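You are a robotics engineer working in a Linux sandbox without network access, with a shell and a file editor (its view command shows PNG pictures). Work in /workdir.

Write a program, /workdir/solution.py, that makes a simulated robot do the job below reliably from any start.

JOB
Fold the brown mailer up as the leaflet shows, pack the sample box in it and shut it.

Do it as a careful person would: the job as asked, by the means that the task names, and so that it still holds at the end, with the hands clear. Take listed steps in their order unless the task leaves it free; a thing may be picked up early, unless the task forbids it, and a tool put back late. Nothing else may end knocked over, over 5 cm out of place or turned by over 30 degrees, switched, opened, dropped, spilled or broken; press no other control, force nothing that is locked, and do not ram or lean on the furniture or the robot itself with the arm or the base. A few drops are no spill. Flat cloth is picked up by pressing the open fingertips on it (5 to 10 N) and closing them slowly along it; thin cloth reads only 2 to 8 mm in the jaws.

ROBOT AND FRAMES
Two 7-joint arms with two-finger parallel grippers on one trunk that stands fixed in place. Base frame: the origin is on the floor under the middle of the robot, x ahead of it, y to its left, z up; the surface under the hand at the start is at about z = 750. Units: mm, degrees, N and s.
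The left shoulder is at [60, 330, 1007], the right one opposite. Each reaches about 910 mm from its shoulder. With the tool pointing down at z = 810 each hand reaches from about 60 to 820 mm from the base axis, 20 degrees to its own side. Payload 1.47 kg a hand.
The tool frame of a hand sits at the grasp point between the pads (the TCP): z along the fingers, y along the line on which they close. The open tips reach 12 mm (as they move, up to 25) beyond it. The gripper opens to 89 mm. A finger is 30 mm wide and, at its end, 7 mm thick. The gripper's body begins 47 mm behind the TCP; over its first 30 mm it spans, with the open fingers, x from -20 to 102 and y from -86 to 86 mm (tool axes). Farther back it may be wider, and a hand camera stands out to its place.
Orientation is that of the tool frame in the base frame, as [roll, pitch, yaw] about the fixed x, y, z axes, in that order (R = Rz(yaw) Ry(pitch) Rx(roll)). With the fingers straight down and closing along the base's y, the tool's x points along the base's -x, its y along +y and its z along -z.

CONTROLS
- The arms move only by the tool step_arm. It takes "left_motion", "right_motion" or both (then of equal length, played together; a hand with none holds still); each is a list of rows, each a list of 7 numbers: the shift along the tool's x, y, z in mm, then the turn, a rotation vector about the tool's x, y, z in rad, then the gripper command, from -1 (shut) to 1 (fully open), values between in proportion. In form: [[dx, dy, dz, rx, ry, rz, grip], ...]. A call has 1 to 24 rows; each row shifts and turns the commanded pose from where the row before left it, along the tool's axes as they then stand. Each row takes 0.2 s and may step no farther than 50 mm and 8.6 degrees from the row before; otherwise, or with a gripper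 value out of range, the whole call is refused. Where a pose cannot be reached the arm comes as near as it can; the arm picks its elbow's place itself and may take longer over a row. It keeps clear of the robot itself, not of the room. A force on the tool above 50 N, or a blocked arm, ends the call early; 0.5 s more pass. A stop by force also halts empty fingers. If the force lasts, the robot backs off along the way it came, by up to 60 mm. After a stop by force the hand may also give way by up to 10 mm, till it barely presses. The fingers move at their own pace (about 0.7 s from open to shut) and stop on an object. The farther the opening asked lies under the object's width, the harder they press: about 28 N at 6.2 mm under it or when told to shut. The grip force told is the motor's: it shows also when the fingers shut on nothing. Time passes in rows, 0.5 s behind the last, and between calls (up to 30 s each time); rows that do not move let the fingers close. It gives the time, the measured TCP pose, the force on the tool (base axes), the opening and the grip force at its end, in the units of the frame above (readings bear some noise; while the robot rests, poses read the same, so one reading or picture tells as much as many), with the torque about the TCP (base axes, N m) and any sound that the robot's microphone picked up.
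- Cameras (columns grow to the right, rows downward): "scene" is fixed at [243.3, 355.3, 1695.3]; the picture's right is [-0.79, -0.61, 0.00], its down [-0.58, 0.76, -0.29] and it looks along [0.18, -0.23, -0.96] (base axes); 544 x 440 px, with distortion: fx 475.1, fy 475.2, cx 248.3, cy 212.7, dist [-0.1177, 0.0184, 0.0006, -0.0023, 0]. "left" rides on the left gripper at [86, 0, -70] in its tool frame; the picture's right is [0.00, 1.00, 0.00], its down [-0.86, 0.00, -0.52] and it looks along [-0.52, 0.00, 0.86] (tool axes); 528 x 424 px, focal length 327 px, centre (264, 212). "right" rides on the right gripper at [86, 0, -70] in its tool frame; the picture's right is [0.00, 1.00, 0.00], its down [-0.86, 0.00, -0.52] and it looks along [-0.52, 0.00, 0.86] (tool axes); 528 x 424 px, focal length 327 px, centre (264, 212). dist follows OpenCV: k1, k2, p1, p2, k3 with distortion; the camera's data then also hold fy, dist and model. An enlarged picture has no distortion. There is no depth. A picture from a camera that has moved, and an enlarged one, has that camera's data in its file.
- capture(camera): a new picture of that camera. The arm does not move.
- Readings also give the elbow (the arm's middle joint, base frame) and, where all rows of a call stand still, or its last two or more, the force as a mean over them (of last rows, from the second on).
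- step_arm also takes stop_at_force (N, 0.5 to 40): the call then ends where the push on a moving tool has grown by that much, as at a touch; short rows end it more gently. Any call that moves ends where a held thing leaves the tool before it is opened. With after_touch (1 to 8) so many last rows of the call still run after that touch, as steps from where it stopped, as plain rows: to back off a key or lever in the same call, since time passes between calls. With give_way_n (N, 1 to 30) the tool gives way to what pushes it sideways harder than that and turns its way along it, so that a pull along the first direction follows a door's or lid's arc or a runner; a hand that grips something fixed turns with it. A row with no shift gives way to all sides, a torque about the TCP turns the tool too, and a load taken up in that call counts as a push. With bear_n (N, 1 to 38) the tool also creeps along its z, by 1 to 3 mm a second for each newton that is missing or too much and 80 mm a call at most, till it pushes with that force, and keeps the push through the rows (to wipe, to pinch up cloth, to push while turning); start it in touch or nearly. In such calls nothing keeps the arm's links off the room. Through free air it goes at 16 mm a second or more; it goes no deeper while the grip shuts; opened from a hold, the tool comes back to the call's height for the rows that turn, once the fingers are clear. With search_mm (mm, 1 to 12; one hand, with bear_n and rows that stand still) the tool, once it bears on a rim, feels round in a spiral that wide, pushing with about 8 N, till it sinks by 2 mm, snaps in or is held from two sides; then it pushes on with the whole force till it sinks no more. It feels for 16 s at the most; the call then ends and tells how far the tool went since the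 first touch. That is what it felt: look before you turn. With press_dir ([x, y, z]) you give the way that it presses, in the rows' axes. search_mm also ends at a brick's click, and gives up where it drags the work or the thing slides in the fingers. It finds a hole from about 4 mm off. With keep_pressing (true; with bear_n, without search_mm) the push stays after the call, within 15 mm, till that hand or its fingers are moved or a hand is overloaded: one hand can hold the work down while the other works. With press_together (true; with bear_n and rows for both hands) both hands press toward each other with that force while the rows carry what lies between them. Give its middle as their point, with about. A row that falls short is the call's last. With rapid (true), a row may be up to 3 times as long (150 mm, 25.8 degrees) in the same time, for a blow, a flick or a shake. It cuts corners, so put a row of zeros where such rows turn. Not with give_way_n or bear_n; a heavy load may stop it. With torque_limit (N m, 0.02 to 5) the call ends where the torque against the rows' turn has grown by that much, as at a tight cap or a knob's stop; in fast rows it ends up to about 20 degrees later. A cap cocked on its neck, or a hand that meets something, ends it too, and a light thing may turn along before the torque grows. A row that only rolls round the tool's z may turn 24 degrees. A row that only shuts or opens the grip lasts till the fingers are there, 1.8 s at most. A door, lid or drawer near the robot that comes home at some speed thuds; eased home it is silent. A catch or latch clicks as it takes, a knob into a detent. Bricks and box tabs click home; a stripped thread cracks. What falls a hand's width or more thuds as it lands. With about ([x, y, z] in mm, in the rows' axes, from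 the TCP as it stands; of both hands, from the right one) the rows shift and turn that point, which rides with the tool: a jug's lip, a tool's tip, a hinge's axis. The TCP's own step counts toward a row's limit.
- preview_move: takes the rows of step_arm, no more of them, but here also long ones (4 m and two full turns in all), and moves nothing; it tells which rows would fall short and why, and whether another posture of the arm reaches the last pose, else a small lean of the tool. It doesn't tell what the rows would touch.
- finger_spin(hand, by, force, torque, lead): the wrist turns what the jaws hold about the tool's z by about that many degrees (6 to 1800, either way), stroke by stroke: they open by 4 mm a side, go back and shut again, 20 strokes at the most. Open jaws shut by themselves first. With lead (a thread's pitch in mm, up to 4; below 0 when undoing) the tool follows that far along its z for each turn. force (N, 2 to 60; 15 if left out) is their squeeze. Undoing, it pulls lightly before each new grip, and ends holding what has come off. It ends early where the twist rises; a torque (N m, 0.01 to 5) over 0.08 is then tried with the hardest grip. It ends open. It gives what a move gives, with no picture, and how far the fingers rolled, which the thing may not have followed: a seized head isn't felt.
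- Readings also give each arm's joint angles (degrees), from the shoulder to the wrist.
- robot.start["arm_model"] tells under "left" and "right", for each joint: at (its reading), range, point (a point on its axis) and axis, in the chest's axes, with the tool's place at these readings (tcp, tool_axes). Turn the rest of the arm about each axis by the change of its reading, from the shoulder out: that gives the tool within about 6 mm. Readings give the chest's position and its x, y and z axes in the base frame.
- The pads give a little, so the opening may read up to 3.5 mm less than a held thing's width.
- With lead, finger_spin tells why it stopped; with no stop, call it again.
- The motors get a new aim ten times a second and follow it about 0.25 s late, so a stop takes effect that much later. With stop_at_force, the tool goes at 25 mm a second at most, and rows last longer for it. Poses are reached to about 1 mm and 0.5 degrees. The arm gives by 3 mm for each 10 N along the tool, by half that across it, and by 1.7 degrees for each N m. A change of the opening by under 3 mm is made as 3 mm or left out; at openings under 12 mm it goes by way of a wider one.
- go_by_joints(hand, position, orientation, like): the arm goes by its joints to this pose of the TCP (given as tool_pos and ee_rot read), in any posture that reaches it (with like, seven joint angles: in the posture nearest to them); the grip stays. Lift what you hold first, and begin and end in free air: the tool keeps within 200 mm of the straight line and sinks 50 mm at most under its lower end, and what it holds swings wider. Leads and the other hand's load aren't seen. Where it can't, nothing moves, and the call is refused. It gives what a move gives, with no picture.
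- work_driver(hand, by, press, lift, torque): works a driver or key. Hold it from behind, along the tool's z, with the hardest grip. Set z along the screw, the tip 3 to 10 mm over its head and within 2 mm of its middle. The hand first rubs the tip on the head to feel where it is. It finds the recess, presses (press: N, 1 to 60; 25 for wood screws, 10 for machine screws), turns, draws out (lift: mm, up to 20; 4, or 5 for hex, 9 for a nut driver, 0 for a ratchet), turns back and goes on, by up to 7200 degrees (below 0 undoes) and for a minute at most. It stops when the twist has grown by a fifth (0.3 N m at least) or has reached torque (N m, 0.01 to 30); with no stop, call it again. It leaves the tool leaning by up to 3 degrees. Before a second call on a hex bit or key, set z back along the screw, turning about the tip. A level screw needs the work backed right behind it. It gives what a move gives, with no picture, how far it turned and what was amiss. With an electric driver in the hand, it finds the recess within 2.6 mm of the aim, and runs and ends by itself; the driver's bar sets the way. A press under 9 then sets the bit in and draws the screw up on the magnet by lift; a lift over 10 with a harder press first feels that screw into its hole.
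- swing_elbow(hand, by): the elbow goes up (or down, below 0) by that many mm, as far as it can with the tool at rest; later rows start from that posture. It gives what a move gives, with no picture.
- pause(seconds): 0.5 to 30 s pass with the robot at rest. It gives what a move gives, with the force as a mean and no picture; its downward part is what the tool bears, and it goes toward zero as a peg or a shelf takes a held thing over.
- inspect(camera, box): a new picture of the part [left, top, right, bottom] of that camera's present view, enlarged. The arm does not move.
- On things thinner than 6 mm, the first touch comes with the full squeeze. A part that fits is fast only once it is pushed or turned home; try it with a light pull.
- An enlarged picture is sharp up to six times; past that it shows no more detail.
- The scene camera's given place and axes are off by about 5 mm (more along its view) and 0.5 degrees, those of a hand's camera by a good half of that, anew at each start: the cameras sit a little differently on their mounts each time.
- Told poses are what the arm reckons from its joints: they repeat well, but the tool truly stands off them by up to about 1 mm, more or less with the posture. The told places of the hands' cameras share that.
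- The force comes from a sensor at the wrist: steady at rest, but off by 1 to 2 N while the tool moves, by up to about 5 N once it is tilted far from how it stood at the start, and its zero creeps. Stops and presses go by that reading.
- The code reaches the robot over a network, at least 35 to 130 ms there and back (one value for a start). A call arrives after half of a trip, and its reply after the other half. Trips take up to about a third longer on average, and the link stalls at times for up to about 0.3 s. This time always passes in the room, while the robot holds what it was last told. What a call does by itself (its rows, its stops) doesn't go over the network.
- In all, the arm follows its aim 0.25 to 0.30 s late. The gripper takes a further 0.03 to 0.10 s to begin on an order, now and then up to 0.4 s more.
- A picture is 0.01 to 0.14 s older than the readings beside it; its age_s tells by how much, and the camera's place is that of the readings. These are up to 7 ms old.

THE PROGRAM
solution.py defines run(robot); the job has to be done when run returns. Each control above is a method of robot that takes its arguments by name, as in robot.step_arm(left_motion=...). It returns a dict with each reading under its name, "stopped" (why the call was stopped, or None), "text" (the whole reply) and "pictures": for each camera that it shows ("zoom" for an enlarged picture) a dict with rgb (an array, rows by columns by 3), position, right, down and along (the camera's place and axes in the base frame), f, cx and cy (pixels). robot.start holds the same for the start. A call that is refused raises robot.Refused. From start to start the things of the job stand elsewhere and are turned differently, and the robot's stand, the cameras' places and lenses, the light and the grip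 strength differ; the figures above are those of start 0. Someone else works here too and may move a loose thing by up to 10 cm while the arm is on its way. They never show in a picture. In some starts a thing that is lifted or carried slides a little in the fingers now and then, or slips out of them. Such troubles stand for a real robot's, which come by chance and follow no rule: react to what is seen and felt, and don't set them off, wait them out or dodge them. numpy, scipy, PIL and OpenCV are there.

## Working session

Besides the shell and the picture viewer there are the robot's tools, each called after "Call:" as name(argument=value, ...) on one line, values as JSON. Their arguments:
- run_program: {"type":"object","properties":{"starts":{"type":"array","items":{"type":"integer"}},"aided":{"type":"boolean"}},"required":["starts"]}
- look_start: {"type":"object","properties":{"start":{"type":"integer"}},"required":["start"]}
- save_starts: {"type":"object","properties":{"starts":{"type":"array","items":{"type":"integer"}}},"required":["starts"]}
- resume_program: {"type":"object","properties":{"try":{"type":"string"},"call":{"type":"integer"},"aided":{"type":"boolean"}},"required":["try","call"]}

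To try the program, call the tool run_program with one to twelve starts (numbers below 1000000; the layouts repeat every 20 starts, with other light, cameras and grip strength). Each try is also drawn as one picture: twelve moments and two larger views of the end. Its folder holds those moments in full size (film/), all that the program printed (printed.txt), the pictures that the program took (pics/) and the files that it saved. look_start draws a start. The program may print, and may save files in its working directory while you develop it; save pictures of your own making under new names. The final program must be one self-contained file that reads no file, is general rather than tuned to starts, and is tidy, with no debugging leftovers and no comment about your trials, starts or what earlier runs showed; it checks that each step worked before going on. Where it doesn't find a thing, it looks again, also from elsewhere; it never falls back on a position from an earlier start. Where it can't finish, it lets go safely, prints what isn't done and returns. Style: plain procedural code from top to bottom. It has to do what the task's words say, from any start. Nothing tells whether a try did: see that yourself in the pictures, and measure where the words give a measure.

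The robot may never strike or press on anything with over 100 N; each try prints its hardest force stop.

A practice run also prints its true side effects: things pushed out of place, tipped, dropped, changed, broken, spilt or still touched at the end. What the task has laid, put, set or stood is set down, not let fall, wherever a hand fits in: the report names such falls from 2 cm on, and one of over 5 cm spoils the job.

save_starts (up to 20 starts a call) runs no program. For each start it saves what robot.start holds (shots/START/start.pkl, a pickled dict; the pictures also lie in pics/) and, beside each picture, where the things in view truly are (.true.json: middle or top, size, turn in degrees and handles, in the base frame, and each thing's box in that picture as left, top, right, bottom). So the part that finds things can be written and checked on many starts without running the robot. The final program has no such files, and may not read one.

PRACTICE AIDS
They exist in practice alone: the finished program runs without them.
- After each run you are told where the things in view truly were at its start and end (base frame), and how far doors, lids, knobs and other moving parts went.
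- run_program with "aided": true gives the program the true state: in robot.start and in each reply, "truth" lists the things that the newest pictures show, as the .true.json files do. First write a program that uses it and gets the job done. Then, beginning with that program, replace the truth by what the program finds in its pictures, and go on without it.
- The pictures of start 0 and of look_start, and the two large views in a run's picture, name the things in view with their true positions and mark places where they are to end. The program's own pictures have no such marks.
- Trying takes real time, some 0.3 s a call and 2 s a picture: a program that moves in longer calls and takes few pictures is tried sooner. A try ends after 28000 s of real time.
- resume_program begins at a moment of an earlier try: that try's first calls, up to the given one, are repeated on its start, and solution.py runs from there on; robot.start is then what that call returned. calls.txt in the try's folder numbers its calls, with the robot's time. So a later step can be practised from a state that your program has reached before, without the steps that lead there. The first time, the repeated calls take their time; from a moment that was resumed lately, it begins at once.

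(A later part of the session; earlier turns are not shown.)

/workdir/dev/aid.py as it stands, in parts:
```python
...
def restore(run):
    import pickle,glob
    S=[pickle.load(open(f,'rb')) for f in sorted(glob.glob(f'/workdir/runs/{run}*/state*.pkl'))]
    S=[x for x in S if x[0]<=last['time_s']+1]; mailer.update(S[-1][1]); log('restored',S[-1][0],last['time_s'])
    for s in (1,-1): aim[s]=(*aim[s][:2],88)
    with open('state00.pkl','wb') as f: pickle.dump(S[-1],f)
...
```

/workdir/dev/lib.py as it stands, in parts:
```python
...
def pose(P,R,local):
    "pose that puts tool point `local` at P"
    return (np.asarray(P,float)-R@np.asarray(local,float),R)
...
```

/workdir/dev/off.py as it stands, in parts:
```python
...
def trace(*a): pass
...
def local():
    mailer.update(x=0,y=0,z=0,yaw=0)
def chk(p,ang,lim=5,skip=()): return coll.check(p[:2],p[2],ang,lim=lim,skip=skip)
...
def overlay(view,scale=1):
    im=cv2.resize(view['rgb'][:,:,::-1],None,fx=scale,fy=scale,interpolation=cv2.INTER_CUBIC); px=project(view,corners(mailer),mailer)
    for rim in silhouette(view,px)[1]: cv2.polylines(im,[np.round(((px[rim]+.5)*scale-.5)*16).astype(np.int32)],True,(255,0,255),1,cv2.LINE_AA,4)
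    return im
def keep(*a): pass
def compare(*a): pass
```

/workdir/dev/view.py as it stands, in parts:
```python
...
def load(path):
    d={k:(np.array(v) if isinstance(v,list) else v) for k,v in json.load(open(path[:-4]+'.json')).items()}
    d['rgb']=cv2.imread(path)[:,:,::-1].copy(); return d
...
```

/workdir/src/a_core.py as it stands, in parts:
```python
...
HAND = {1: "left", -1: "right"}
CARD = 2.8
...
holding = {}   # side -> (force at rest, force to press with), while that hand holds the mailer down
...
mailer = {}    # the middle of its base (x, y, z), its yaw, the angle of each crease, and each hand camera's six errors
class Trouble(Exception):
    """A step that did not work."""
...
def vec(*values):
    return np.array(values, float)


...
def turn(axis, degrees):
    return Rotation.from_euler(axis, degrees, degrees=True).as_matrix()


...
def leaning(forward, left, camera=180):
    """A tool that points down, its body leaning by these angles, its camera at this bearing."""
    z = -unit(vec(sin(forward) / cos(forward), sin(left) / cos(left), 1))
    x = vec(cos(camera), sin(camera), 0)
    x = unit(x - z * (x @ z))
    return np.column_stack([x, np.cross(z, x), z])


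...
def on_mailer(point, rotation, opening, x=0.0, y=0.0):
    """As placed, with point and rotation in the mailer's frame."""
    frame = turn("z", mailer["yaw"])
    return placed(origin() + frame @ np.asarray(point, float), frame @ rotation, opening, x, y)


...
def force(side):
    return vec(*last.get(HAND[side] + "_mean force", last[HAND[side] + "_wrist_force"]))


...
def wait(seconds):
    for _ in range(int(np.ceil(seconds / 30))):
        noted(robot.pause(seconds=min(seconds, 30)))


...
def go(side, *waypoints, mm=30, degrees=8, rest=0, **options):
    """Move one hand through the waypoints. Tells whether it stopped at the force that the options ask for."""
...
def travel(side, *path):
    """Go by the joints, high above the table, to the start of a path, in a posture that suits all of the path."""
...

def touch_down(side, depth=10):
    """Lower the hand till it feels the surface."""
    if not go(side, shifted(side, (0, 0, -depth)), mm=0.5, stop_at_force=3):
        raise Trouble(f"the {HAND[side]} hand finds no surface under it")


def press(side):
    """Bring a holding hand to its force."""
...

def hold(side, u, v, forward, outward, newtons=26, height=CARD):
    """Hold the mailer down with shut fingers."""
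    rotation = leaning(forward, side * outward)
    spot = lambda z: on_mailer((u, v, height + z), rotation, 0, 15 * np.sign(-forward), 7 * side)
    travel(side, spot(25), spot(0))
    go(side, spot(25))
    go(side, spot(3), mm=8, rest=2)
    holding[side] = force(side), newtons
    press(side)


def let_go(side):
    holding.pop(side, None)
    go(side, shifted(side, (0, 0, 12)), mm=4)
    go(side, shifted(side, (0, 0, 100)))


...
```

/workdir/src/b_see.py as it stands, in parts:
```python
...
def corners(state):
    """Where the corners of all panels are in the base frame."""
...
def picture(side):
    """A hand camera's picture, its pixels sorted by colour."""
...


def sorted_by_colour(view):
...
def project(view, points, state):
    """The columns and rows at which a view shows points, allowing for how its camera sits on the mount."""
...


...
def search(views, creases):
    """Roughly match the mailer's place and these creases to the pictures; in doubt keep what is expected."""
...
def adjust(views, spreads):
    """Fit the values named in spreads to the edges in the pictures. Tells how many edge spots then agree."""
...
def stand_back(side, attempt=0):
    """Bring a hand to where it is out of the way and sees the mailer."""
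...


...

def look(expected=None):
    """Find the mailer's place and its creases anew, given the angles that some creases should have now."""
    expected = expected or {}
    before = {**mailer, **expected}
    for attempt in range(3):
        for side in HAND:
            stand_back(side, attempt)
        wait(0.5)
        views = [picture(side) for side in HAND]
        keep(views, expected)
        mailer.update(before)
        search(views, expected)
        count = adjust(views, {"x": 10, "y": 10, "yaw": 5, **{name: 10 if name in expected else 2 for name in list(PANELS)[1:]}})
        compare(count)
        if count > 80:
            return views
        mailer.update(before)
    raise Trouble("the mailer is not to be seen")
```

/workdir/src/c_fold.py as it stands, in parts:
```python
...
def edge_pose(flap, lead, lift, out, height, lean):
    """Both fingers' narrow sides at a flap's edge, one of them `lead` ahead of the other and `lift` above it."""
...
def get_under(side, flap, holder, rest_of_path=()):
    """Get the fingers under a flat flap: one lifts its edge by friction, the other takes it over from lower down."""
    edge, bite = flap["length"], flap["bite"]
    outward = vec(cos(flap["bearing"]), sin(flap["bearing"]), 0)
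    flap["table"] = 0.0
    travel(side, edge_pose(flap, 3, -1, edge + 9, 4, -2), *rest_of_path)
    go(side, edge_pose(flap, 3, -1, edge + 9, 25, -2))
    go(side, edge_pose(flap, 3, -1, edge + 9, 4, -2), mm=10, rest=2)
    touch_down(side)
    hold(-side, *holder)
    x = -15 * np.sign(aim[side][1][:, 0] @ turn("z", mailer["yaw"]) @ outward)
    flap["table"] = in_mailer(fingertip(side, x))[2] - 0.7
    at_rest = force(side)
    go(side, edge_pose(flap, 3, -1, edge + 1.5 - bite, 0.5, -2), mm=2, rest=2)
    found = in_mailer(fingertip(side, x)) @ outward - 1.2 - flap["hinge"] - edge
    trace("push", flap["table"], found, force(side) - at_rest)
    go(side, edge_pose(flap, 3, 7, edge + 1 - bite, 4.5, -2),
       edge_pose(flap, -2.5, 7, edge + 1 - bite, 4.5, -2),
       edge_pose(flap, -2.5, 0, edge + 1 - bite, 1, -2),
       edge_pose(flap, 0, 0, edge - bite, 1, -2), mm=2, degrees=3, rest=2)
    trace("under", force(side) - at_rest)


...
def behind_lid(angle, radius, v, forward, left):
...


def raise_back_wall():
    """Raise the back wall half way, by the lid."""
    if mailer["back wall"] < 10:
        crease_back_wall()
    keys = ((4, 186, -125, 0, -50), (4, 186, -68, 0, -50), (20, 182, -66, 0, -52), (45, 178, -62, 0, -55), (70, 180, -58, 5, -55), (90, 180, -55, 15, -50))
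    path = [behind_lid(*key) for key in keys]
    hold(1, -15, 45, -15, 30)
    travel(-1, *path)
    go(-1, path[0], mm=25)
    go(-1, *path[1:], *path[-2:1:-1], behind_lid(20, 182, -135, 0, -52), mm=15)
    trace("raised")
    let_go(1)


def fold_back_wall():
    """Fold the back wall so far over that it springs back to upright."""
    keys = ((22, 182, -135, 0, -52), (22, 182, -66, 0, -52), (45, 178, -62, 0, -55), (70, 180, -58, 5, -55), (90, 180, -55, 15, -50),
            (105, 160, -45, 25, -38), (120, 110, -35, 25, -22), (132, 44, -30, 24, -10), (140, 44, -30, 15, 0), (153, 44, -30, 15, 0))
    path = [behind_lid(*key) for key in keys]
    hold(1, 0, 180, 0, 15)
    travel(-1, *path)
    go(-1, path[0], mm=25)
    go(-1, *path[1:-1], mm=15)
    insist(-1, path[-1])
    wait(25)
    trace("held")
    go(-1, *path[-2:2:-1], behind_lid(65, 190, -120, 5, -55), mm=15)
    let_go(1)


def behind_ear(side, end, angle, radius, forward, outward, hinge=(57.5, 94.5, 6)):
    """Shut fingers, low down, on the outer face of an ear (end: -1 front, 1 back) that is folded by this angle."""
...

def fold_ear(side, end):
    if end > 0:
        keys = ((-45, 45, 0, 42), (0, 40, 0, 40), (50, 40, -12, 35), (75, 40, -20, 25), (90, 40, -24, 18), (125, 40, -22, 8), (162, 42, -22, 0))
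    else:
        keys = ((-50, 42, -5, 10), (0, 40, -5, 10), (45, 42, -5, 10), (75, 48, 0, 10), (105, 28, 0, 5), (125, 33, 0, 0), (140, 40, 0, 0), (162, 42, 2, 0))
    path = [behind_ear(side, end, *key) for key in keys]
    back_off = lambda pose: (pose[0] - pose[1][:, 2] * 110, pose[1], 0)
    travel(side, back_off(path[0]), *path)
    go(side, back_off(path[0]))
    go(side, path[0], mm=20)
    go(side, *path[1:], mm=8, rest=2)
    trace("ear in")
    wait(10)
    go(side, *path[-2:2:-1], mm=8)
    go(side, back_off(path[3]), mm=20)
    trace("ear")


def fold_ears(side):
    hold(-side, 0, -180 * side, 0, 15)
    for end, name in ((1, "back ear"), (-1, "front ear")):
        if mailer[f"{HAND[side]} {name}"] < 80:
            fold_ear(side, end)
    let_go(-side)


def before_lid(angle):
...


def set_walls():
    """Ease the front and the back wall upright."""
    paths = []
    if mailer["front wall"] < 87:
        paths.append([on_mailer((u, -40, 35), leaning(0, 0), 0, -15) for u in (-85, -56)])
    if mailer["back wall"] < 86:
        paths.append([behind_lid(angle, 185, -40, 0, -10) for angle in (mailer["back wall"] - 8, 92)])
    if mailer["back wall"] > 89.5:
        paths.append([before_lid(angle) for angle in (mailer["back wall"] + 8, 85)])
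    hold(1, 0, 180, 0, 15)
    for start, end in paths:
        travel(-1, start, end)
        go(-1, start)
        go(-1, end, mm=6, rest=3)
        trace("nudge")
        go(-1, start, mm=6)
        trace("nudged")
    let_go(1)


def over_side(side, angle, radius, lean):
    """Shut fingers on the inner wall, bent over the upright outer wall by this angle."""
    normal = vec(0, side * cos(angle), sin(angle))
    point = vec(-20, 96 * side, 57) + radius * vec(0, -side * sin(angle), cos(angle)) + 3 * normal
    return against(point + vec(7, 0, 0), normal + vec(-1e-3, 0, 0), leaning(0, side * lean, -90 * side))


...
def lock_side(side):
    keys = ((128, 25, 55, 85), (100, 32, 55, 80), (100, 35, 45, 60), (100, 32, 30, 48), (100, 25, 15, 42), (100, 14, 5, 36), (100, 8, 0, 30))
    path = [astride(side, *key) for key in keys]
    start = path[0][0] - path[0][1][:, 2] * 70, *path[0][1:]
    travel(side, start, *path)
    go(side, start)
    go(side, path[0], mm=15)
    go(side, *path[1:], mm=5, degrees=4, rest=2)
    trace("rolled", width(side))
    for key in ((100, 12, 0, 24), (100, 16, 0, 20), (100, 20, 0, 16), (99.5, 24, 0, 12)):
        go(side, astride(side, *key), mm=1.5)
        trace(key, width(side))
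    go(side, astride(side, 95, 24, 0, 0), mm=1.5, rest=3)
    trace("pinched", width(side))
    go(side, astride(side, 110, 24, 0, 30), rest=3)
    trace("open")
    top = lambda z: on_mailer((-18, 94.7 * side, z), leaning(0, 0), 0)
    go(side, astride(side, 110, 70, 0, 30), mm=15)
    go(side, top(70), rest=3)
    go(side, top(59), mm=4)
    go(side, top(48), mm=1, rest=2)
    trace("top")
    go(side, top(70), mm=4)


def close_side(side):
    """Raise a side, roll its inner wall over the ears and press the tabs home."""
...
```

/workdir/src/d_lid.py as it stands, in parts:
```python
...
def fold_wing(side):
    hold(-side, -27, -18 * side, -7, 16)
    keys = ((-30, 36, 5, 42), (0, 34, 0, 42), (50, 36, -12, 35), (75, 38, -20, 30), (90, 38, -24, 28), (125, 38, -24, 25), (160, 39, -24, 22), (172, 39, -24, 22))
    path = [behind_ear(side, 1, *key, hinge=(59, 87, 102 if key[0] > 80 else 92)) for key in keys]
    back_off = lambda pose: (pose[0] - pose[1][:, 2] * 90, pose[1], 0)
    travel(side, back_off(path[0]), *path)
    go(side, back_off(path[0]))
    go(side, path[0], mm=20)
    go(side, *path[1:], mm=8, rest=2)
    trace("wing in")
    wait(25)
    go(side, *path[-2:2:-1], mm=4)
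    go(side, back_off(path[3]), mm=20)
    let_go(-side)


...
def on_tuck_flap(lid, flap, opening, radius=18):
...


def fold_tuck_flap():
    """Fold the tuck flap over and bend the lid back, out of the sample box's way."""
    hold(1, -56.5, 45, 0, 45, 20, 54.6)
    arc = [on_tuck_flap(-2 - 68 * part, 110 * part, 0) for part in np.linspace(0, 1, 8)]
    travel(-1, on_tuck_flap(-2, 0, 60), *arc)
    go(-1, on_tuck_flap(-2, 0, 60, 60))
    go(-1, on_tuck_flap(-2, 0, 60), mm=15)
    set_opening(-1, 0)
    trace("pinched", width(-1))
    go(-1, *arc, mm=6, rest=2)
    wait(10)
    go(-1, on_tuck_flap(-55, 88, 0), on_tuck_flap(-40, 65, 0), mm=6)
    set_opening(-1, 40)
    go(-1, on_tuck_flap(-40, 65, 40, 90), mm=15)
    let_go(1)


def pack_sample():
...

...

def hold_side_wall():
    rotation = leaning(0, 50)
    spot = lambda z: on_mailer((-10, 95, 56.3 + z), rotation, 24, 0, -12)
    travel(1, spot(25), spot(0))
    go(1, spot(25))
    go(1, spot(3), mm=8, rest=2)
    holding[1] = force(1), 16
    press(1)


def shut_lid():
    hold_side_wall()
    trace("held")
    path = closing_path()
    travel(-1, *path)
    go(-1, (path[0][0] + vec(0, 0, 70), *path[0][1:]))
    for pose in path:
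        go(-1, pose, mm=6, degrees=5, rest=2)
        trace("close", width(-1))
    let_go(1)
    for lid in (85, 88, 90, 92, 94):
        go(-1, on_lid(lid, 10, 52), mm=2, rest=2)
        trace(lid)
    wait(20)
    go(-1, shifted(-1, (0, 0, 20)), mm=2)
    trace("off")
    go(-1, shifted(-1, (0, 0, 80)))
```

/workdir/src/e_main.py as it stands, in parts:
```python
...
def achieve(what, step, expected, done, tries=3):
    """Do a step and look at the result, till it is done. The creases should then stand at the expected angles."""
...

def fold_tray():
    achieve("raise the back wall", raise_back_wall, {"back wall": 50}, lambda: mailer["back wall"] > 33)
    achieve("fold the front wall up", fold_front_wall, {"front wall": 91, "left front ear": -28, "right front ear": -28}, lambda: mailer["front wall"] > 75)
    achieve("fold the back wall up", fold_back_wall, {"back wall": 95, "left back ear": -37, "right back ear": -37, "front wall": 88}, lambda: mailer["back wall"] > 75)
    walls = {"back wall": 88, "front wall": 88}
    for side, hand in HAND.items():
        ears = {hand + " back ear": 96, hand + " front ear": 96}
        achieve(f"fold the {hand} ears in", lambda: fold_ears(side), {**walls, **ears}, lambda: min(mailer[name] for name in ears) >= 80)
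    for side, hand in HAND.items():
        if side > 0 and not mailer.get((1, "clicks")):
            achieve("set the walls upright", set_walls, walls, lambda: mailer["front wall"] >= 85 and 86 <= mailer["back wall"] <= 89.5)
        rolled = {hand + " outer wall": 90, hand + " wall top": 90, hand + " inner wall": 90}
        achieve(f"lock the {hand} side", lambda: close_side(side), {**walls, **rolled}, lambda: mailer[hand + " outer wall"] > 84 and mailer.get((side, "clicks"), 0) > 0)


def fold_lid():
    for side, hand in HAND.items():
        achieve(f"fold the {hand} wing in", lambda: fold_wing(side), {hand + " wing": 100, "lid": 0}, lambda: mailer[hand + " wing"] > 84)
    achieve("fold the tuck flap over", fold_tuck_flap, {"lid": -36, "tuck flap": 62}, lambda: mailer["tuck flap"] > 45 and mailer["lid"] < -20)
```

```bash
cd /workdir; dev/ll 210 "samples\|blank 0\|squeeze\| close \|s (100\|s [0-9]* d"
```

```text
== runs/052_start10
Trouble: the right hand ran into something
24s carried 50.8 d-64,41,0,3||
32s set down [ 375.9 -407.4  756.8] d-64,41,0,3||
44s look01 0 d-0.9,-5.8,0.0,0.1 
44s plan 248.0 420 465 [356.6  46.9   2.9] d-1,-6,0,0||
72s landed [0.3 0.7] d-1,-6,0,0||R0.1,-0.3,0.9
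84s slid 2.9 3.2 d60,-51,1,-3||L-0.4,2.2,0.0 R-0.2,-2.1,0.2
101s look02 0 d-0.4,-5.7,0.5,0.3 
101s plan 248.0 420 465 [419.4   4.7  -0.3] d-0,-6,0,0||
139s calibrated [-2.6 -3.2 -0.6  0.1 -0.2 -0.3 -0.3  0.2  4.2  0.1 -0.3  0.1] d1,0,0,0||L0.5,-1.2,0.6 R0.9,0.7,-0.5
139s STEP raise the back wall d1,0,0,0||L0.5,-1.2,0.6 R0.9,0.7,-0.5
171s push -0.1 -1.0 [-9.8  0.2  2.6] d1,0,0,0||L-0.3,0.1,24.1 R-9.6,0.3,3.5
173s under [-8.8 -1.1  2.9] d2,0,2,0 tilt2|B=2|L-0.1,0.2,24.3 R-8.6,-1.0,3.8
193s creased d2,0,5,0 tilt5|F=1 B=14 lO=1|
226s raised d1,-1,-1,0|F=1 B=35 T=1|L-0.8,1.1,23.6 R0.4,0.5,-0.5
240s look04 383 d0.5,0.1,-0.5,-0.3 B=35
240s STEP fold the front wall up d1,0,-1,-0|F=1|L0.4,-1.0,0.4 R0.7,0.6,-0.5
268s push -0.0 -1.4 [-9.   0.5  2.2] d2,0,-1,-0|B=35|L-1.2,-0.1,24.2 R-9.0,0.7,2.6
270s under [-6.5 -0.7  0.5] d3,0,-1,1|F=3 B=34|L-0.6,-0.4,23.9 R-6.5,-0.5,0.8
308s over d4,0,-1,1|F=152 B=34 lFE=-50 rFE=-50|L0.5,-0.9,23.2 R0.1,-1.4,8.5
  ! stopped in row 5 (right hand): the held thing left the tool; the commanded pose is now the measured one
334s look05 440 d1.1,0.8,-0.5,-0.5 F=91/90 B=33 lFE=-25/-26 rFE=-25/-26
334s STEP fold the back wall up d1,1,-1,-0|F=90 lFE=-26 rFE=-26|L0.2,-1.1,0.4 R0.8,0.6,-0.4
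394s held d0,1,-1,-0|F=82 B=160 Lid=-7 lFE=-26 lBE=-70 rBE=-70|L-0.1,-0.3,23.6 R8.7,-3.9,12.7
415s look06 373 d0.9,0.5,-0.5,-0.2 F=82 B=97 lFE=-25/-26 lBE=-38/-40 rFE=-25/-26 rBE=-38/-40
415s STEP fold the left ears in d1,1,-1,-0|T=1 lFE=-26 lBE=-40 rFE=-26 rBE=-40|L0.5,-1.2,0.4 R1.0,0.3,-0.3
444s ear in d1,1,0,-0|F=82 B=90 lW=1 lFE=-26 lBE=160 rFE=-26 rBE=-40|L-1.4,0.1,-0.6 R-0.4,0.9,23.4
459s ear d1,1,0,-0|lW=1 lFE=-26 lBE=96 rFE=-26 rBE=-40|L-0.3,-0.9,-0.7 R-0.4,0.7,23.5
473s ear in d1,1,0,-0|F=85 B=90 lW=1 lFE=164 lBE=96 rFE=-26 rBE=-40|R-0.3,0.7,23.5
488s ear d1,1,0,-0|lW=1 lFE=98 lBE=96 rFE=-26 rBE=-40|L-0.2,-0.6,-0.5 R-0.3,0.4,23.7
501s look07 440 d1.5,0.6,-0.5,-0.3 F=85 B=89 lFE=96/98 lBE=91/96 rI=-3/1 rFE=-25/-26 rBE=-39
501s STEP fold the right ears in d1,1,-1,-0|T=1 lW=1 lFE=98 lBE=96 rFE=-26|L0.2,-1.3,0.2 R0.8,0.5,-0.4
530s ear in d1,1,0,-0|F=85 B=90 lFE=98 lBE=96 rFE=-25 rBE=-40|L0.3,-0.9,23.4 R-0.5,-0.9,1.0
546s ear d1,1,0,-0|lFE=98 lBE=96 rFE=-25 rBE=-40|L-0.3,-1.0,24.6 R-0.2,-0.3,1.2
559s ear in d1,1,0,-0|F=86 B=90 lFE=98 lBE=96 rFE=163 rBE=-40|L0.3,-0.9,23.5 R0.8,-0.2,0.7
574s ear d1,1,0,-0|lFE=98 lBE=96 rFE=97 rBE=-40|L0.1,-1.0,23.6
588s look08 468 d1.7,0.4,0.5,-0.3 F=80 B=89 lO=4/0 lI=-7/1 lFE=96/98 lBE=91/96 rO=3/0 rW=-3/-1 rI=-4/0 rFE=101/97 rBE=-39
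588s STEP fold the right ears in d2,0,0,-0|T=1 lFE=98 lBE=96 rFE=97|L0.2,-1.6,0.3 R0.7,0.3,-0.5
  ! stopped in row 20 (left hand): the force on the tool passed its limit at 50 N (the readings are from after the stop); the commanded pose is now the measured one
615s recover the right hand ran into something d-36,30,0,-13|B=92 lFE=97 lBE=95 rFE=97 rBE=24 rG=64|L-4.2,1.7,8.7 R-1.6,-6.2,3.7
632s look09 394 d1.9,0.2,0.5,-0.3 F=120 B=92 lO=3/0 lI=-6/1 lFE=96/97 lBE=91/95 rO=3 rW=-3/-0 rI=-4/0 rFE=96/97 rBE=11/24 rG=20/53
632s STEP fold the right ears in d2,0,0,-0|Lid=1 T=1 lFE=97 lBE=95 rFE=97 rBE=24 rG=53|L0.1,-1.8,0.4 R0.9,0.1,-0.5
661s ear in d2,0,0,-0|F=86 B=80 lFE=97 lBE=95 rFE=97 rBE=155 rG=61|L-2.2,-0.4,22.7 R-1.2,-1.1,1.0
677s ear d2,0,0,-0|F=85 lFE=97 lBE=95 rFE=79 rBE=93 rG=61|L-2.2,-0.7,22.6 R-0.3,-0.9,0.6
692s look10 435 d1.5,0.5,0.5,-0.3 F=85 B=78 lO=3 lI=-6/1 lFE=96/97 lBE=91/95 rO=3/0 rW=-3/-0 rI=-4/0 rFE=99/79 rBE=94/93 rG=51/61
692s STEP set the walls upright d1,0,0,-0|T=1 lFE=97 lBE=95 rFE=79 rBE=93 rG=61|L0.2,-1.6,0.2 R0.8,0.1,-0.4
714s nudge d1,0,0,-0|F=91 B=80 lFE=97 lBE=95 rFE=79 rBE=93 rG=61|L-2.3,-0.1,22.4
715s nudged d1,0,0,-0|F=90 B=80 lFE=97 lBE=95 rFE=79 rBE=93 rG=61|L-2.2,-0.1,22.3
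724s nudge d1,0,0,-0|F=90 B=92 T=1 lFE=97 lBE=95 rFE=79 rBE=93 rG=61|L-2.2,-0.2,22.3
727s nudged d1,0,0,-0|F=90 B=92 T=1 lFE=97 lBE=95 rFE=79 rBE=93 rG=61|L-2.2,-0.1,22.4
741s look11 487 d1.0,0.2,0.5,-0.3 F=85 B=91 lI=-5/1 lFE=96/97 lBE=91/95 rO=3/0 rW=-3/-0 rI=-4/0 rFE=99/79 rBE=94/93 rG=63/61
741s STEP set the walls upright d1,0,0,-0|T=1 lFE=97 lBE=95 rFE=79 rBE=93 rG=61|L0.3,-1.7,0.1 R1.0,0.1,-0.2
766s nudge d1,0,0,-0|F=92 B=92 lFE=97 lBE=95 rFE=79 rBE=93 rG=61|L-2.2,0.2,22.4
768s nudged d1,0,0,-0|F=90 B=92 lFE=97 lBE=95 rFE=79 rBE=93 rG=61|L-2.2,0.3,22.5
776s nudge d1,0,0,-0|F=90 B=85 T=1 lFE=97 lBE=95 rFE=79 rBE=93 rG=61|L-2.2,0.0,22.3 R-0.5,-1.1,0.9
778s nudged d1,0,0,-0|F=90 B=85 T=1 lFE=97 lBE=95 rFE=79 rBE=93 rG=61|L-2.1,0.2,22.1 R-0.5,-1.4,1.1
792s look12 500 d1.2,0.3,0.5,-0.3 F=86 B=84 lI=-5/1 lFE=96/97 lBE=92/95 rO=3/0 rW=-3/-0 rI=-4/0 rFE=99/79 rBE=94/93 rG=63/61
792s STEP set the walls upright d1,0,0,-0|T=1 lFE=97 lBE=95 rFE=79 rBE=93 rG=61|L-0.1,-1.7,-0.0 R0.9,0.1,-0.3
817s nudge d1,0,0,-0|F=92 B=85 lFE=97 lBE=95 rFE=79 rBE=93 rG=61|L-2.5,-0.5,22.0
818s nudged d1,0,0,-0|F=90 B=85 lFE=97 lBE=95 rFE=79 rBE=93 rG=61|L-2.5,-0.4,22.3
826s nudge d1,0,0,-0|F=90 B=92 T=1 lFE=97 lBE=95 rFE=79 rBE=93 rG=61|L-2.4,-0.5,21.9
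829s nudged d1,0,0,-0|F=90 B=92 T=1 lFE=97 lBE=95 rFE=79 rBE=93 rG=61|L-2.5,-0.6,22.1
843s look13 485 d1.1,0.3,0.5,-0.3 F=86 B=91 lI=-5/1 lFE=96/97 lBE=92/95 rW=-3/-0 rI=-4/0 rFE=99/79 rBE=94/93 rG=64/61
TROUBLE could not set the walls upright
843s end d1,0,0,-0|T=1 lFE=97 lBE=95 rFE=79 rBE=93 rG=61|L0.1,-1.7,-0.2 R1.0,-0.0,-0.3
```

```bash
cd /workdir; cat > dev/show.py <<'E'
# usage: python dev/show.py RUN look... : crops with overlay of the fitted state
import sys
exec(open('/workdir/dev/off.py').read())
d=sorted(glob.glob('/workdir/runs/'+sys.argv[1]+'*'))[0]; ims=[]
for n in sys.argv[2:]:
    raw=n.endswith('r'); n=int(n.rstrip('r'))
    L=pickle.load(open(f'{d}/look{n:02d}.pkl','rb')); mailer.update(pickle.load(open(f'{d}/state{n:02d}.pkl','rb'))[1])
    for v in L['views']:
        v=sorted_by_colour(v); px=project(v,corners(mailer),mailer); c=np.clip((px.min(0)+px.max(0))/2,(170,140),(358,284)).astype(int)
        im=cv2.resize(v['rgb'][:,:,::-1],None,fx=2,fy=2,interpolation=cv2.INTER_CUBIC) if raw else overlay(v,2)
        ims.append(im[2*c[1]-280:2*c[1]+280,2*c[0]-340:2*c[0]+340])
while len(ims)%2: ims.append(ims[0]*0)
cv2.imwrite('/tmp/v.png',np.vstack([np.hstack(ims[i:i+2]) for i in range(0,len(ims),2)]))
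E
python dev/show.py 052 8r 13
```

```text
(no output)
```

View /tmp/v.png

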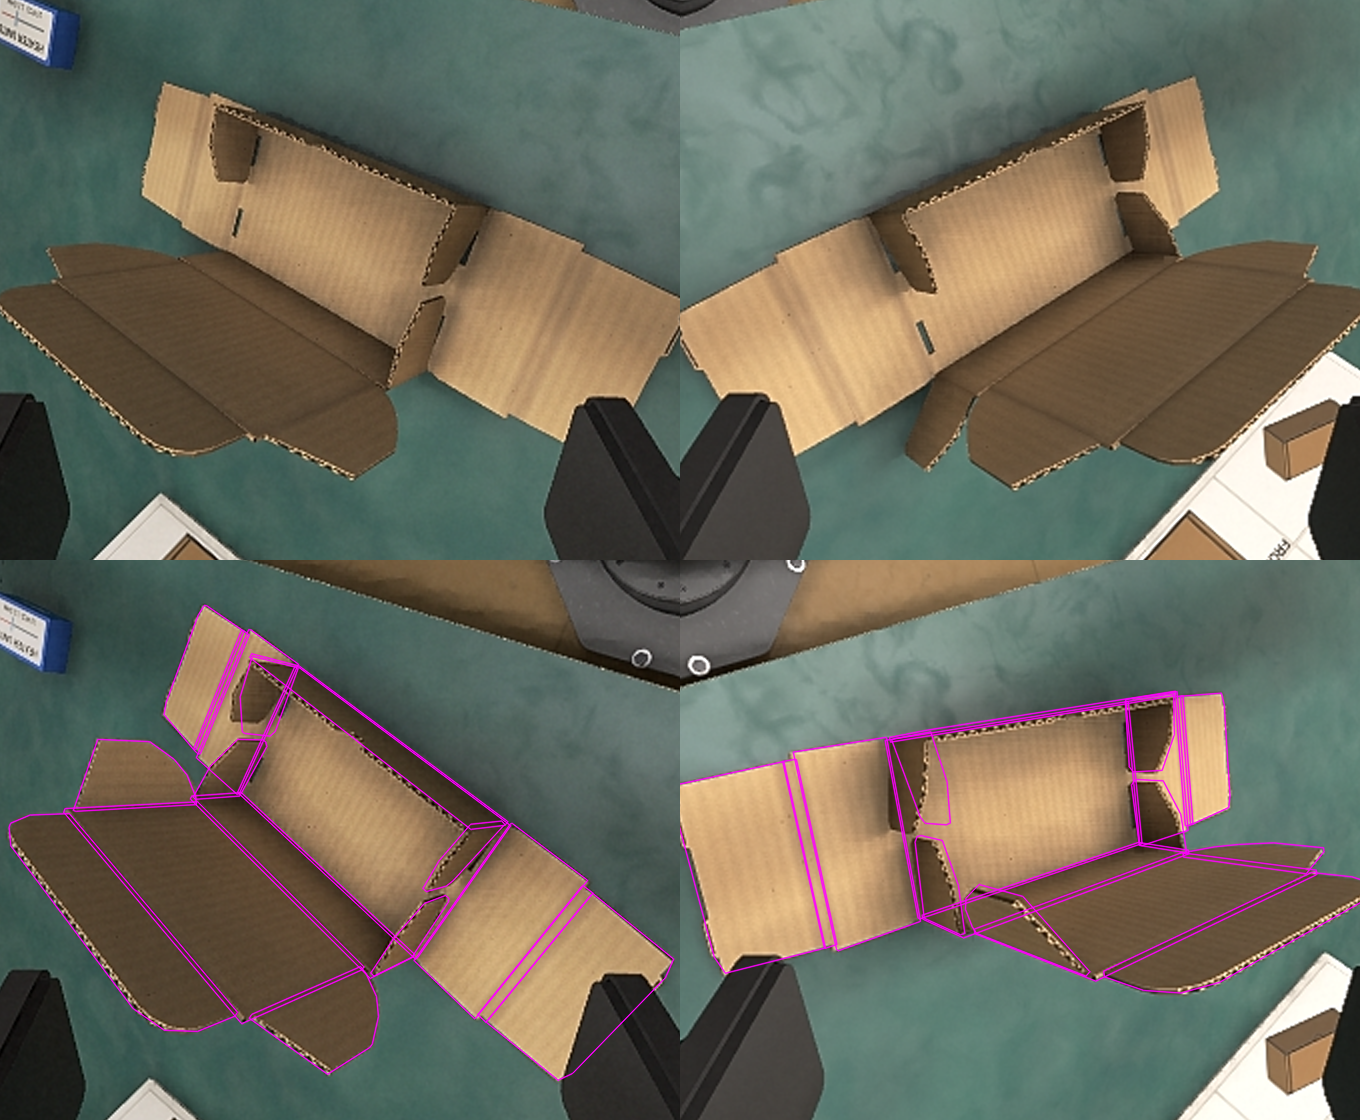

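```bash
cd /workdir; python - <<'E'
p='src/a_core.py'; s=open(p).read()
a=s.index('def touch_down')
s=s[:a]+'''def drawn_back(waypoint, back=0, up=0):
    position, rotation, opening = waypoint
    return position - back * rotation[:, 2] + vec(0, 0, up), rotation, opening


def approach(side, path, back=0, up=0):
    """Come to the start of a path from this far back along the fingers, or from above, feeling for anything in the way."""
    travel(side, drawn_back(path[0], back, up), *path)
    go(side, drawn_back(path[0], back, up))
    if go(side, path[0], mm=5, rest=2, stop_at_force=7):
        raise Trouble(f"something is in the way of the {HAND[side]} hand")


'''+s[a:]
a=s.index('def hold('); b=s.index('def let_go')
s=s[:a]+'''def hold(side, u, v, forward, outward, newtons=26, height=CARD, opening=0):
    """Hold the mailer down with the fingertips' lowest corner."""
    rotation = leaning(forward, side * outward)
    across = -opening / 2 if opening else 7 * side
    approach(side, [on_mailer((u, v, height + 3), rotation, opening, 15 * np.sign(-forward), across)], up=60)
    holding[side] = force(side), newtons
    press(side)


'''+s[b:]
open(p,'w').write(s)

p='src/b_see.py'; s=open(p).read()
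a=s.index('def look(')
s=s[:a]+'''def fit(views, creases):
    search(views, creases)
    return adjust(views, {"x": 10, "y": 10, "yaw": 5, **dict.fromkeys(creases, 10)})


def look(expected):
    """Find anew the mailer's place and some of its creases, given the angles that these should have now."""
    before = {**mailer, **expected}
    for attempt in range(3):
        for side in HAND:
            stand_back(side, attempt)
        wait(0.5)
        views = [picture(side) for side in HAND]
        keep(views, expected)
        mailer.update(before)
        count = fit(views, expected)
        compare(count)
        if count > 80:
            return views
        mailer.update(before)
    raise Trouble("the mailer is not to be seen")
'''
open(p,'w').write(s)

p='src/c_fold.py'; s=open(p).read()
s=s.replace('''    travel(side, edge_pose(flap, 3, -1, edge + 9, 4, -2), *rest_of_path)
    go(side, edge_pose(flap, 3, -1, edge + 9, 25, -2))
    go(side, edge_pose(flap, 3, -1, edge + 9, 4, -2), mm=10, rest=2)
''','''    approach(side, [edge_pose(flap, 3, -1, edge + 9, 4, -2), *rest_of_path], up=60)
''')
s=s.replace('''    travel(-1, *path)
    go(-1, path[0], mm=25)
    go(-1, *path[1:], *path[-2:1:-1], behind_lid(20, 182, -135, 0, -52), mm=15)
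''','''    approach(-1, path, up=60)
    go(-1, *path[1:], mm=15)
    wait(5)
    go(-1, *path[-2:1:-1], behind_lid(20, 182, -135, 0, -52), mm=15)
''')
s=s.replace("keys = ((22, 182, -135, 0, -52), (22, 182, -66, 0, -52),","keys = ((14, 184, -135, 0, -52), (14, 184, -66, 0, -52),").replace("(153, 44, -30, 15, 0))\n    path","(150, 44, -30, 15, 0))\n    path")
s=s.replace('''    travel(-1, *path)
    go(-1, path[0], mm=25)
''','''    approach(-1, path, up=60)
''')
a=s.index('def fold_ear('); b=s.index('def fold_ears')
s=s[:a]+'''def fold_ear(side, end):
    if end > 0:
        keys = ((-45, 45, 0, 42), (0, 40, 0, 40), (50, 40, -12, 35), (75, 40, -20, 25), (90, 40, -24, 18), (125, 40, -22, 8), (162, 42, -22, 0))
    else:
        keys = ((-45, 42, -5, 10), (0, 40, -5, 10), (45, 42, -5, 10), (75, 48, 0, 10), (105, 28, 0, 5), (125, 33, 0, 0), (140, 40, 0, 0), (162, 42, 2, 0))
    path = [behind_ear(side, end, *key) for key in keys]
    clear = path[0][0] + turn("z", mailer["yaw"]) @ vec(25 * end, 0, 0), *path[0][1:]
    approach(side, [clear, *path], back=110)
    go(side, *path, mm=8, rest=2)
    trace("ear in")
    wait(10)
    go(side, *path[-2:2:-1], mm=8)
    go(side, drawn_back(path[3], 110), mm=20)


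'''+s[b:]
s=s.replace('''    for end, name in ((1, "back ear"), (-1, "front ear")):
        if mailer[f"{HAND[side]} {name}"] < 80:
            fold_ear(side, end)
''','''    if mailer[HAND[side] + " back ear"] < 60:
        fold_ear(side, 1)
    fold_ear(side, -1)
''')
a=s.index('def set_walls'); b=s.index('def over_side')
s=s[:a]+'''def set_walls():
    """Ease the front wall upright, and the back wall to just short of it, so that the sides pass the ears and the wings."""
    back = mailer["back wall"]
    hold(1, 0, 180, 0, 15)
    for start, end in ([on_mailer((u, -40, 35), leaning(0, 0), 0, -15) for u in (-85, -56)],
                       (behind_lid(back - 8, 185, -40, 0, -10), behind_lid(88, 185, -40, 0, -10)) if back < 87.5 else (before_lid(back + 8), before_lid(88))):
        approach(-1, [start, end], up=50)
        go(-1, end, mm=6, rest=3)
        trace("nudge")
        go(-1, start, mm=6)
    let_go(1)
    mailer["front wall"] = 90


'''+s[b:]
s=s.replace('''    start = path[0][0] - path[0][1][:, 2] * 70, *path[0][1:]
    travel(side, start, *path)
    go(side, start)
    go(side, path[0], mm=15)
''','''    approach(side, path, back=70)
''')
open(p,'w').write(s)

p='src/d_lid.py'; s=open(p).read()
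s=s.replace('''    back_off = lambda pose: (pose[0] - pose[1][:, 2] * 90, pose[1], 0)
    travel(side, back_off(path[0]), *path)
    go(side, back_off(path[0]))
    go(side, path[0], mm=20)
''','''    approach(side, path, back=90)
''').replace("go(side, back_off(path[3]), mm=20)","go(side, drawn_back(path[3], 90), mm=20)")
s=s.replace('''    travel(-1, on_tuck_flap(-2, 0, 60), *arc)
    go(-1, on_tuck_flap(-2, 0, 60, 60))
    go(-1, on_tuck_flap(-2, 0, 60), mm=15)
''','''    approach(-1, [on_tuck_flap(-2, 0, 60), *arc], back=45)
''')
a=s.index('def hold_side_wall'); b=s.index('def shut_lid'); s=s[:a]+s[b:]
s=s.replace("    hold_side_wall()\n","    hold(1, -10, 95, 0, 50, 16, 56.3, 24)\n").replace('''    travel(-1, *path)
    go(-1, (path[0][0] + vec(0, 0, 70), *path[0][1:]))
''','''    approach(-1, path, up=70)
''')
open(p,'w').write(s)

p='src/e_main.py'; s=open(p).read()
a=s.index('def fold_tray'); b=s.index('def fold_lid')
s=s[:a]+'''def fold_tray():
    achieve("raise the back wall", raise_back_wall, {"back wall": 38}, lambda: mailer["back wall"] > 24)
    achieve("fold the front wall up", fold_front_wall, {"back wall": 38, "front wall": 90, "left front ear": -26, "right front ear": -26},
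            lambda: mailer["front wall"] > 75)
    achieve("fold the back wall up", fold_back_wall, {"back wall": 94, "left back ear": -36, "right back ear": -36, "front wall": 88},
            lambda: mailer["back wall"] > 86)
    for side, hand in HAND.items():
        ears = {hand + " back ear": 96, hand + " front ear": 96}
        achieve(f"fold the {hand} ears in", lambda: fold_ears(side), {"back wall": 88, **ears}, lambda: min(mailer[name] for name in ears) > 60)
    mailer["front wall"] = min(mailer["front wall"], 85)
    if not mailer.get((1, "clicks")):
        achieve("set the walls upright", set_walls, {"back wall": 88}, lambda: mailer["front wall"] > 85 and 85.5 < mailer["back wall"] < 89.5)
    for side, hand in HAND.items():
        rolled = {hand + " outer wall": 90, hand + " wall top": 90, hand + " inner wall": 90}
        achieve(f"lock the {hand} side", lambda: close_side(side), {"back wall": 88, **rolled},
                lambda: mailer[hand + " outer wall"] > 80 and mailer.get((side, "clicks"), 0) > 0)


'''+s[b:]
s=s.replace('lambda: mailer["back wall"] > 86)','lambda: mailer["back wall"] > 86 or mailer["left back ear"] > 60)')
open(p,'w').write(s)
E
dev/at 052; cat > /tmp/t.py <<'E'
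exec(open('/workdir/dev/off.py').read())
local()
for s in (1,-1):
  for end,k in ((1,(-45,45,0,42)),(-1,(-45,42,-5,10))):
    p=behind_ear(s,end,*k); c=(p[0]+vec(25*end,0,0),*p[1:])
    for e in (-25,-40,-60):
        print(s,end,e,[chk(drawn_back(c,b),dict(F=86,B=94,lFE=e,rFE=e,lBE=e,rBE=e)) for b in (0,20,40,70,110)])
E
python /tmp/t.py
```

```text
/workdir/runs/052_start10 01:29 02:56 04:131 05:173 06:203 07:240 08:277 09:304 10:331 11:359 12:387 13:414
1 1 -25 ['', '', '', '', '']
1 1 -40 ['', '', '', '', '']
1 1 -60 ['', '', '', '', '']
1 -1 -25 ['', '', '', '', '']
1 -1 -40 ['', '', '', '', '']
1 -1 -60 ['', '', '', '', '']
-1 1 -25 ['', '', '', '', '']
-1 1 -40 ['', '', '', '', '']
-1 1 -60 ['', '', '', '', '']
-1 -1 -25 ['', '', '', '', '']
-1 -1 -40 ['', '', '', '', '']
-1 -1 -60 ['', '', '', '', '']
```

```bash
cd /workdir; dev/mk <<'E'
restore('052')
fold_tray()
fold_lid()
pack_sample()
look({})
shut_lid()
look({"lid":90,"tuck flap":90})
E
```

```text
(no output)
```

Call:
resume_program(try="052_start10", call=173, aided=true)

```text
start 10: the program ran to its end; ended at 958 s after 283 calls; force stops 0; side effects: none; picture: runs/053_start10/film.png
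truly, at the start (base frame, mm): brown mailer middle [356.0, 41.0, 751.0], turned -87.0 degrees; sample box middle [395.0, -272.0, 763.0], turned -69.0 degrees; brown mailer inside top [360.0, 41.0, 753.0], turned -87.0 degrees; brown mailer left back ear middle [431.0, 165.0, 751.0], turned to 0.0 degrees (shut 90.0, open 0.0); brown mailer left lid wing middle [515.0, 156.0, 751.0], turned to 0.0 degrees (shut 90.0, open 0.0); brown mailer left outer wall middle [349.0, 166.0, 751.0], turned to -0.0 degrees (shut 90.0, open 0.0); brown mailer left wall top middle [347.0, 196.0, 751.0], turned to 0.0 degrees (shut 90.0, open 0.0); brown mailer left inner wall middle [346.0, 225.0, 751.0], turned to 0.0 degrees (shut 90.0, open 0.0); brown mailer back wall middle [439.0, 45.0, 751.0], turned to -0.0 degrees (shut 90.0, open 0.0); brown mailer lid middle [520.0, 50.0, 751.0], turned to -0.0 degrees (shut 90.0, open 0.0); brown mailer left front ear middle [267.0, 156.0, 751.0], turned to -0.0 degrees (shut 90.0, open 0.0); brown mailer tuck flap middle [597.0, 54.0, 751.0], turned to -0.0 degrees (shut 90.0, open 0.0); brown mailer front wall middle [273.0, 36.0, 751.0], turned to 0.0 degrees (shut 90.0, open 0.0); brown mailer right inner wall middle [366.0, -143.0, 751.0], turned to 0.0 degrees (shut 90.0, open 0.0); brown mailer right wall top middle [364.0, -114.0, 751.0], turned to 0.0 degrees (shut 90.0, open 0.0); brown mailer right back ear middle [444.0, -74.0, 751.0], turned to 0.0 degrees (shut 90.0, open 0.0)
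truly, at the end (base frame, mm): brown mailer middle [423.0, -2.0, 751.0], turned -89.0 degrees; sample box middle [376.0, -404.0, 763.0], turned -90.0 degrees; brown mailer inside top [427.0, -2.0, 753.0], turned -89.0 degrees; brown mailer left lid wing middle [481.0, 105.0, 861.0], turned to 0.1 degrees (shut 90.0, open 0.0); brown mailer right lid wing middle [485.0, -107.0, 861.0], turned to 0.0 degrees (shut 90.0, open 0.0); brown mailer tuck flap middle [485.0, -1.0, 937.0], turned to 0.9 degrees (shut 90.0, open 0.0); brown mailer left wall top middle [421.0, 93.0, 806.0], turned to 69.6 degrees (shut 90.0, open 0.0); brown mailer right front ear middle [393.0, -94.0, 777.0], turned to 97.6 degrees (shut 90.0, open 0.0); brown mailer left inner wall middle [422.0, 89.0, 781.0], turned to 108.8 degrees (shut 90.0, open 0.0); brown mailer left outer wall middle [421.0, 96.0, 778.0], turned to 89.8 degrees (shut 90.0, open 0.0); brown mailer lid middle [483.0, -1.0, 859.0], turned to 0.4 degrees (shut 90.0, open 0.0); brown mailer right back ear middle [458.0, -95.0, 778.0], turned to 94.2 degrees (shut 90.0, open 0.0); brown mailer right inner wall middle [427.0, -186.0, 752.0], turned to 0.4 degrees (shut 90.0, open 0.0); brown mailer right wall top middle [426.0, -157.0, 752.0], turned to -0.5 degrees (shut 90.0, open 0.0); brown mailer right outer wall middle [426.0, -127.0, 752.0], turned to 0.1 degrees (shut 90.0, open 0.0); brown mailer front wall middle [367.0, -3.0, 778.0], turned to 89.7 degrees (shut 90.0, open 0.0)
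truly, parts that move: brown mailer left back ear turns from 90 (shut) to 0 (open) degrees: 0 at the start, -61.7 to 158.9 on the way, 89.5 at the end; brown mailer left lid wing turns from 90 (shut) to 0 (open) degrees: 0 at the start, 0 to 0.5 on the way, 0.1 at the end; brown mailer left outer wall turns from 90 (shut) to 0 (open) degrees: -0 at the start, -0 to 90.7 on the way, 89.8 at the end; brown mailer left wall top turns from 90 (shut) to 0 (open) degrees: 0 at the start, -0.8 to 98.8 on the way, 69.6 at the end; brown mailer left inner wall turns from 90 (shut) to 0 (open) degrees: 0 at the start, 0 to 110.6 on the way, 108.8 at the end; brown mailer back wall turns from 90 (shut) to 0 (open) degrees: -0 at the start, -0 to 157 on the way, 88.1 at the end; brown mailer lid turns from 90 (shut) to 0 (open) degrees: -0 at the start, -4.3 to 8.7 on the way, 0.4 at the end; brown mailer left front ear turns from 90 (shut) to 0 (open) degrees: -0 at the start, -53.8 to 165.2 on the way, 89.5 at the end
```

```bash
cd /workdir; dev/ll 190 "blank 0\|squeeze\| close \|s (100\|s [0-9]* d\|left the tool"
```

```text
== runs/053_start10
restored 334.1 334.1
334s STEP fold the back wall up d1,1,-1,-0|F=90 lFE=-26 rFE=-26|L0.2,-1.1,0.4 R0.8,0.6,-0.4
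400s held d1,1,-1,-0|F=87 B=157 Lid=-4 lFE=-26 lBE=-62 rBE=-62|L-1.2,-0.8,24.5 R6.4,-0.8,10.5
420s look01 480 d1.9,0.7,0.5,-0.3 F=87 B=95 lFE=-25/-26 lBE=-33/-34 rFE=-25/-26 rBE=-33/-34
420s STEP fold the left ears in d2,1,0,-0|T=1 lFE=-26 lBE=-34 rFE=-26 rBE=-34|L0.4,-1.2,0.3 R1.0,0.5,-0.4
455s ear in d2,1,0,-0|F=87 B=88 lFE=-26 lBE=159 rFE=-26 rBE=-34|L-1.2,0.0,-0.9 R-0.6,-0.8,24.0
489s ear in d2,1,0,-0|F=87 B=88 lFE=165 lBE=95 rFE=-26 rBE=-34|R-0.4,-0.6,23.9
517s look02 430 d2.1,0.4,0.5,-0.3 F=87 B=87 lFE=96/99 lBE=93/95 rFE=-25/-26 rBE=-33
517s STEP fold the right ears in d2,0,0,-0|T=1 lFE=99 lBE=95 rFE=-26|L0.1,-1.5,0.2 R0.7,0.5,-0.3
552s ear in d2,0,0,-0|F=85 B=88 lFE=99 lBE=95 rFE=-25 rBE=158|L-1.8,-1.0,24.3 R-0.9,-1.6,1.0
584s ear in d2,0,0,-0|F=86 B=88 lFE=98 lBE=95 rFE=164 rBE=94|L-1.5,-1.2,24.2 R0.7,-0.2,0.4
612s look03 436 d2.1,0.5,0.5,-0.3 F=87 B=87 lFE=96/98 lBE=93/95 rFE=96/98 rBE=96/94
612s STEP set the walls upright d2,0,0,-0|T=1 lFE=98 lBE=95 rFE=98 rBE=94|L0.1,-1.8,0.6 R0.9,0.3,-0.4
640s nudge d2,0,0,-0|F=91 B=88 lFE=98 lBE=95 rFE=98 rBE=94|L-2.0,-1.2,24.2 R-0.9,-0.1,0.5
652s nudge d2,0,0,-0|F=90 B=88 T=1 lFE=98 lBE=95 rFE=98 rBE=94|L-1.9,-1.1,24.1
667s look04 460 d1.5,0.5,0.5,-0.3 F=90 B=88 lFE=96/98 lBE=93/95 rFE=96/98 rBE=96/94
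667s STEP lock the left side d1,0,0,-0|T=1 lFE=98 lBE=95 rFE=98 rBE=94|L0.1,-1.7,0.3 R1.0,0.4,-0.6
698s push -0.2 0.1 [0.3 8.7 2.4] d1,0,-1,-0|F=90 B=88 lFE=98 lBE=95 rFE=98 rBE=94|L-0.3,8.2,2.0 R-0.2,0.3,23.1
701s under [1.1 7.7 0.8] d1,0,-1,-0|F=90 B=88 lO=2 lW=2 lI=2 lFE=98 lBE=95 rFE=98 rBE=94|L0.5,7.2,0.4 R-0.3,0.3,23.4
724s prefold d1,0,-1,-0|F=90 B=88 lO=91 lW=93 lI=10 lFE=98 lBE=97 rFE=98 rBE=94|L0.4,-1.2,1.9 R-1.1,-1.6,24.1
752s raised d1,0,-1,-0|F=90 B=88 lO=52 lW=55 lI=2 lFE=98 lBE=95 rFE=98 rBE=94|L-0.1,-1.3,-0.4 R-0.7,-1.6,24.0
770s rolled 29.2 d1,0,-1,-0|F=90 B=88 lO=90 lW=99 lI=56 lFE=94 lBE=93 rFE=98 rBE=94|L-0.8,0.4,2.4 R-0.6,-1.4,24.2
790s (99.5, 24, 0, 12) 12.7 d1,0,-1,-0|F=90 B=88 lO=89 lW=71 lI=103 lFE=90 lBE=90 rFE=98 rBE=94|L0.6,-1.4,-1.1 R-0.8,-1.3,24.1
791s pinched 9.2 d1,0,-1,-0|F=90 B=88 lO=90 lW=69 lI=111 lFE=90 lBE=90 rFE=98 rBE=94|L2.1,-0.3,-0.9 R-0.9,-1.4,24.2
793s open d1,0,-1,-0|F=90 B=88 lO=90 lW=70 lI=109 lFE=90 lBE=90 rFE=98 rBE=94|L-1.0,-0.7,-1.0 R-0.8,-1.3,24.1
801s top d1,0,-1,-0|F=90 B=88 lO=90 lW=69 lI=110 lFE=90 lBE=90 rFE=98 rBE=94|L-6.6,5.5,20.6 R-0.3,-1.0,23.6
819s look05 461 d1.0,-0.1,-0.5,-0.2 F=90 B=88 lO=90/90 lW=90/70 lI=90/109 lFE=96/90 lBE=93/90 rFE=96/98 rBE=96/94
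819s STEP lock the left side d1,-0,-1,-0|lO=90 lW=70 lI=109 lFE=90 lBE=90 rFE=98 rBE=94|L-0.1,-1.8,-0.2 R0.9,0.2,-0.6
850s rolled 30.5 d2,-0,-1,-0|F=90 B=88 lO=89 lW=75 lI=81 lFE=90 lBE=90 rFE=98 rBE=94|R-1.1,-0.8,24.2
856s (99.5, 24, 0, 12) 13.2 d2,-0,-1,-0|F=90 B=88 lO=89 lW=71 lI=102 lFE=90 lBE=90 rFE=98 rBE=94|L-0.4,1.0,-6.1 R-1.2,-1.0,24.4
862s pinched 9.2 d2,-0,-1,-0|F=90 B=88 lO=90 lW=70 lI=110 lFE=90 lBE=90 rFE=98 rBE=94|L-1.6,1.7,-4.1 R-1.1,-1.0,24.3
865s open d2,-0,-1,-0|F=90 B=88 lO=90 lW=69 lI=109 lFE=90 lBE=90 rFE=98 rBE=94|L-1.1,-0.8,-0.8 R-1.0,-0.9,24.2
873s top d2,-0,-1,-0|F=90 B=88 lO=90 lW=69 lI=110 lFE=90 lBE=90 rFE=98 rBE=94|L-5.3,4.1,20.0 R-0.5,-0.7,23.7
889s look06 461 d1.8,-0.1,-0.5,-0.2 F=90 B=88 lO=90/90 lW=90/70 lI=90/109 lFE=96/90 lBE=93/90 rFE=96/98 rBE=96/94
889s STEP lock the left side d2,-0,-1,-0|lO=90 lW=70 lI=109 lFE=90 lBE=90 rFE=98 rBE=94|L-0.0,-2.0,-0.3 R1.0,0.3,-0.5
919s rolled 28.9 d2,-0,-1,-0|F=90 B=88 lO=89 lW=75 lI=82 lFE=91 lBE=91 rFE=98 rBE=94|L-0.7,1.5,1.8 R-0.9,-1.5,24.1
931s (99.5, 24, 0, 12) 12.4 d2,-0,-1,-0|F=90 B=88 lO=90 lW=71 lI=104 lFE=90 lBE=90 rFE=98 rBE=94|L1.3,-1.1,-1.4 R-1.2,-1.7,24.4
933s pinched 9.2 d2,-0,-1,-0|F=90 B=88 lO=90 lW=70 lI=110 lFE=90 lBE=90 rFE=98 rBE=94|L1.1,-1.8,-1.0 R-1.1,-1.7,24.4
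934s open d2,-0,-1,-0|F=90 B=88 lO=90 lW=70 lI=109 lFE=90 lBE=90 rFE=98 rBE=94|L-0.8,-0.8,-1.0 R-1.0,-1.7,24.3
942s top d2,-0,-1,-0|F=90 B=88 lO=90 lW=69 lI=110 lFE=90 lBE=90 rFE=98 rBE=94|L-6.8,5.9,21.1 R-0.5,-1.3,23.8
958s look07 462 d1.2,0.1,-0.5,-0.1 F=90 B=88 lO=90/90 lW=90/70 lI=90/109 lFE=96/90 lBE=93/90 rFE=96/98 rBE=96/94
TROUBLE could not lock the left side
958s end d1,0,-1,-0|lO=90 lW=70 lI=109 lFE=90 lBE=90 rFE=98 rBE=94|L0.2,-2.1,-0.1 R0.9,0.1,-0.7
```

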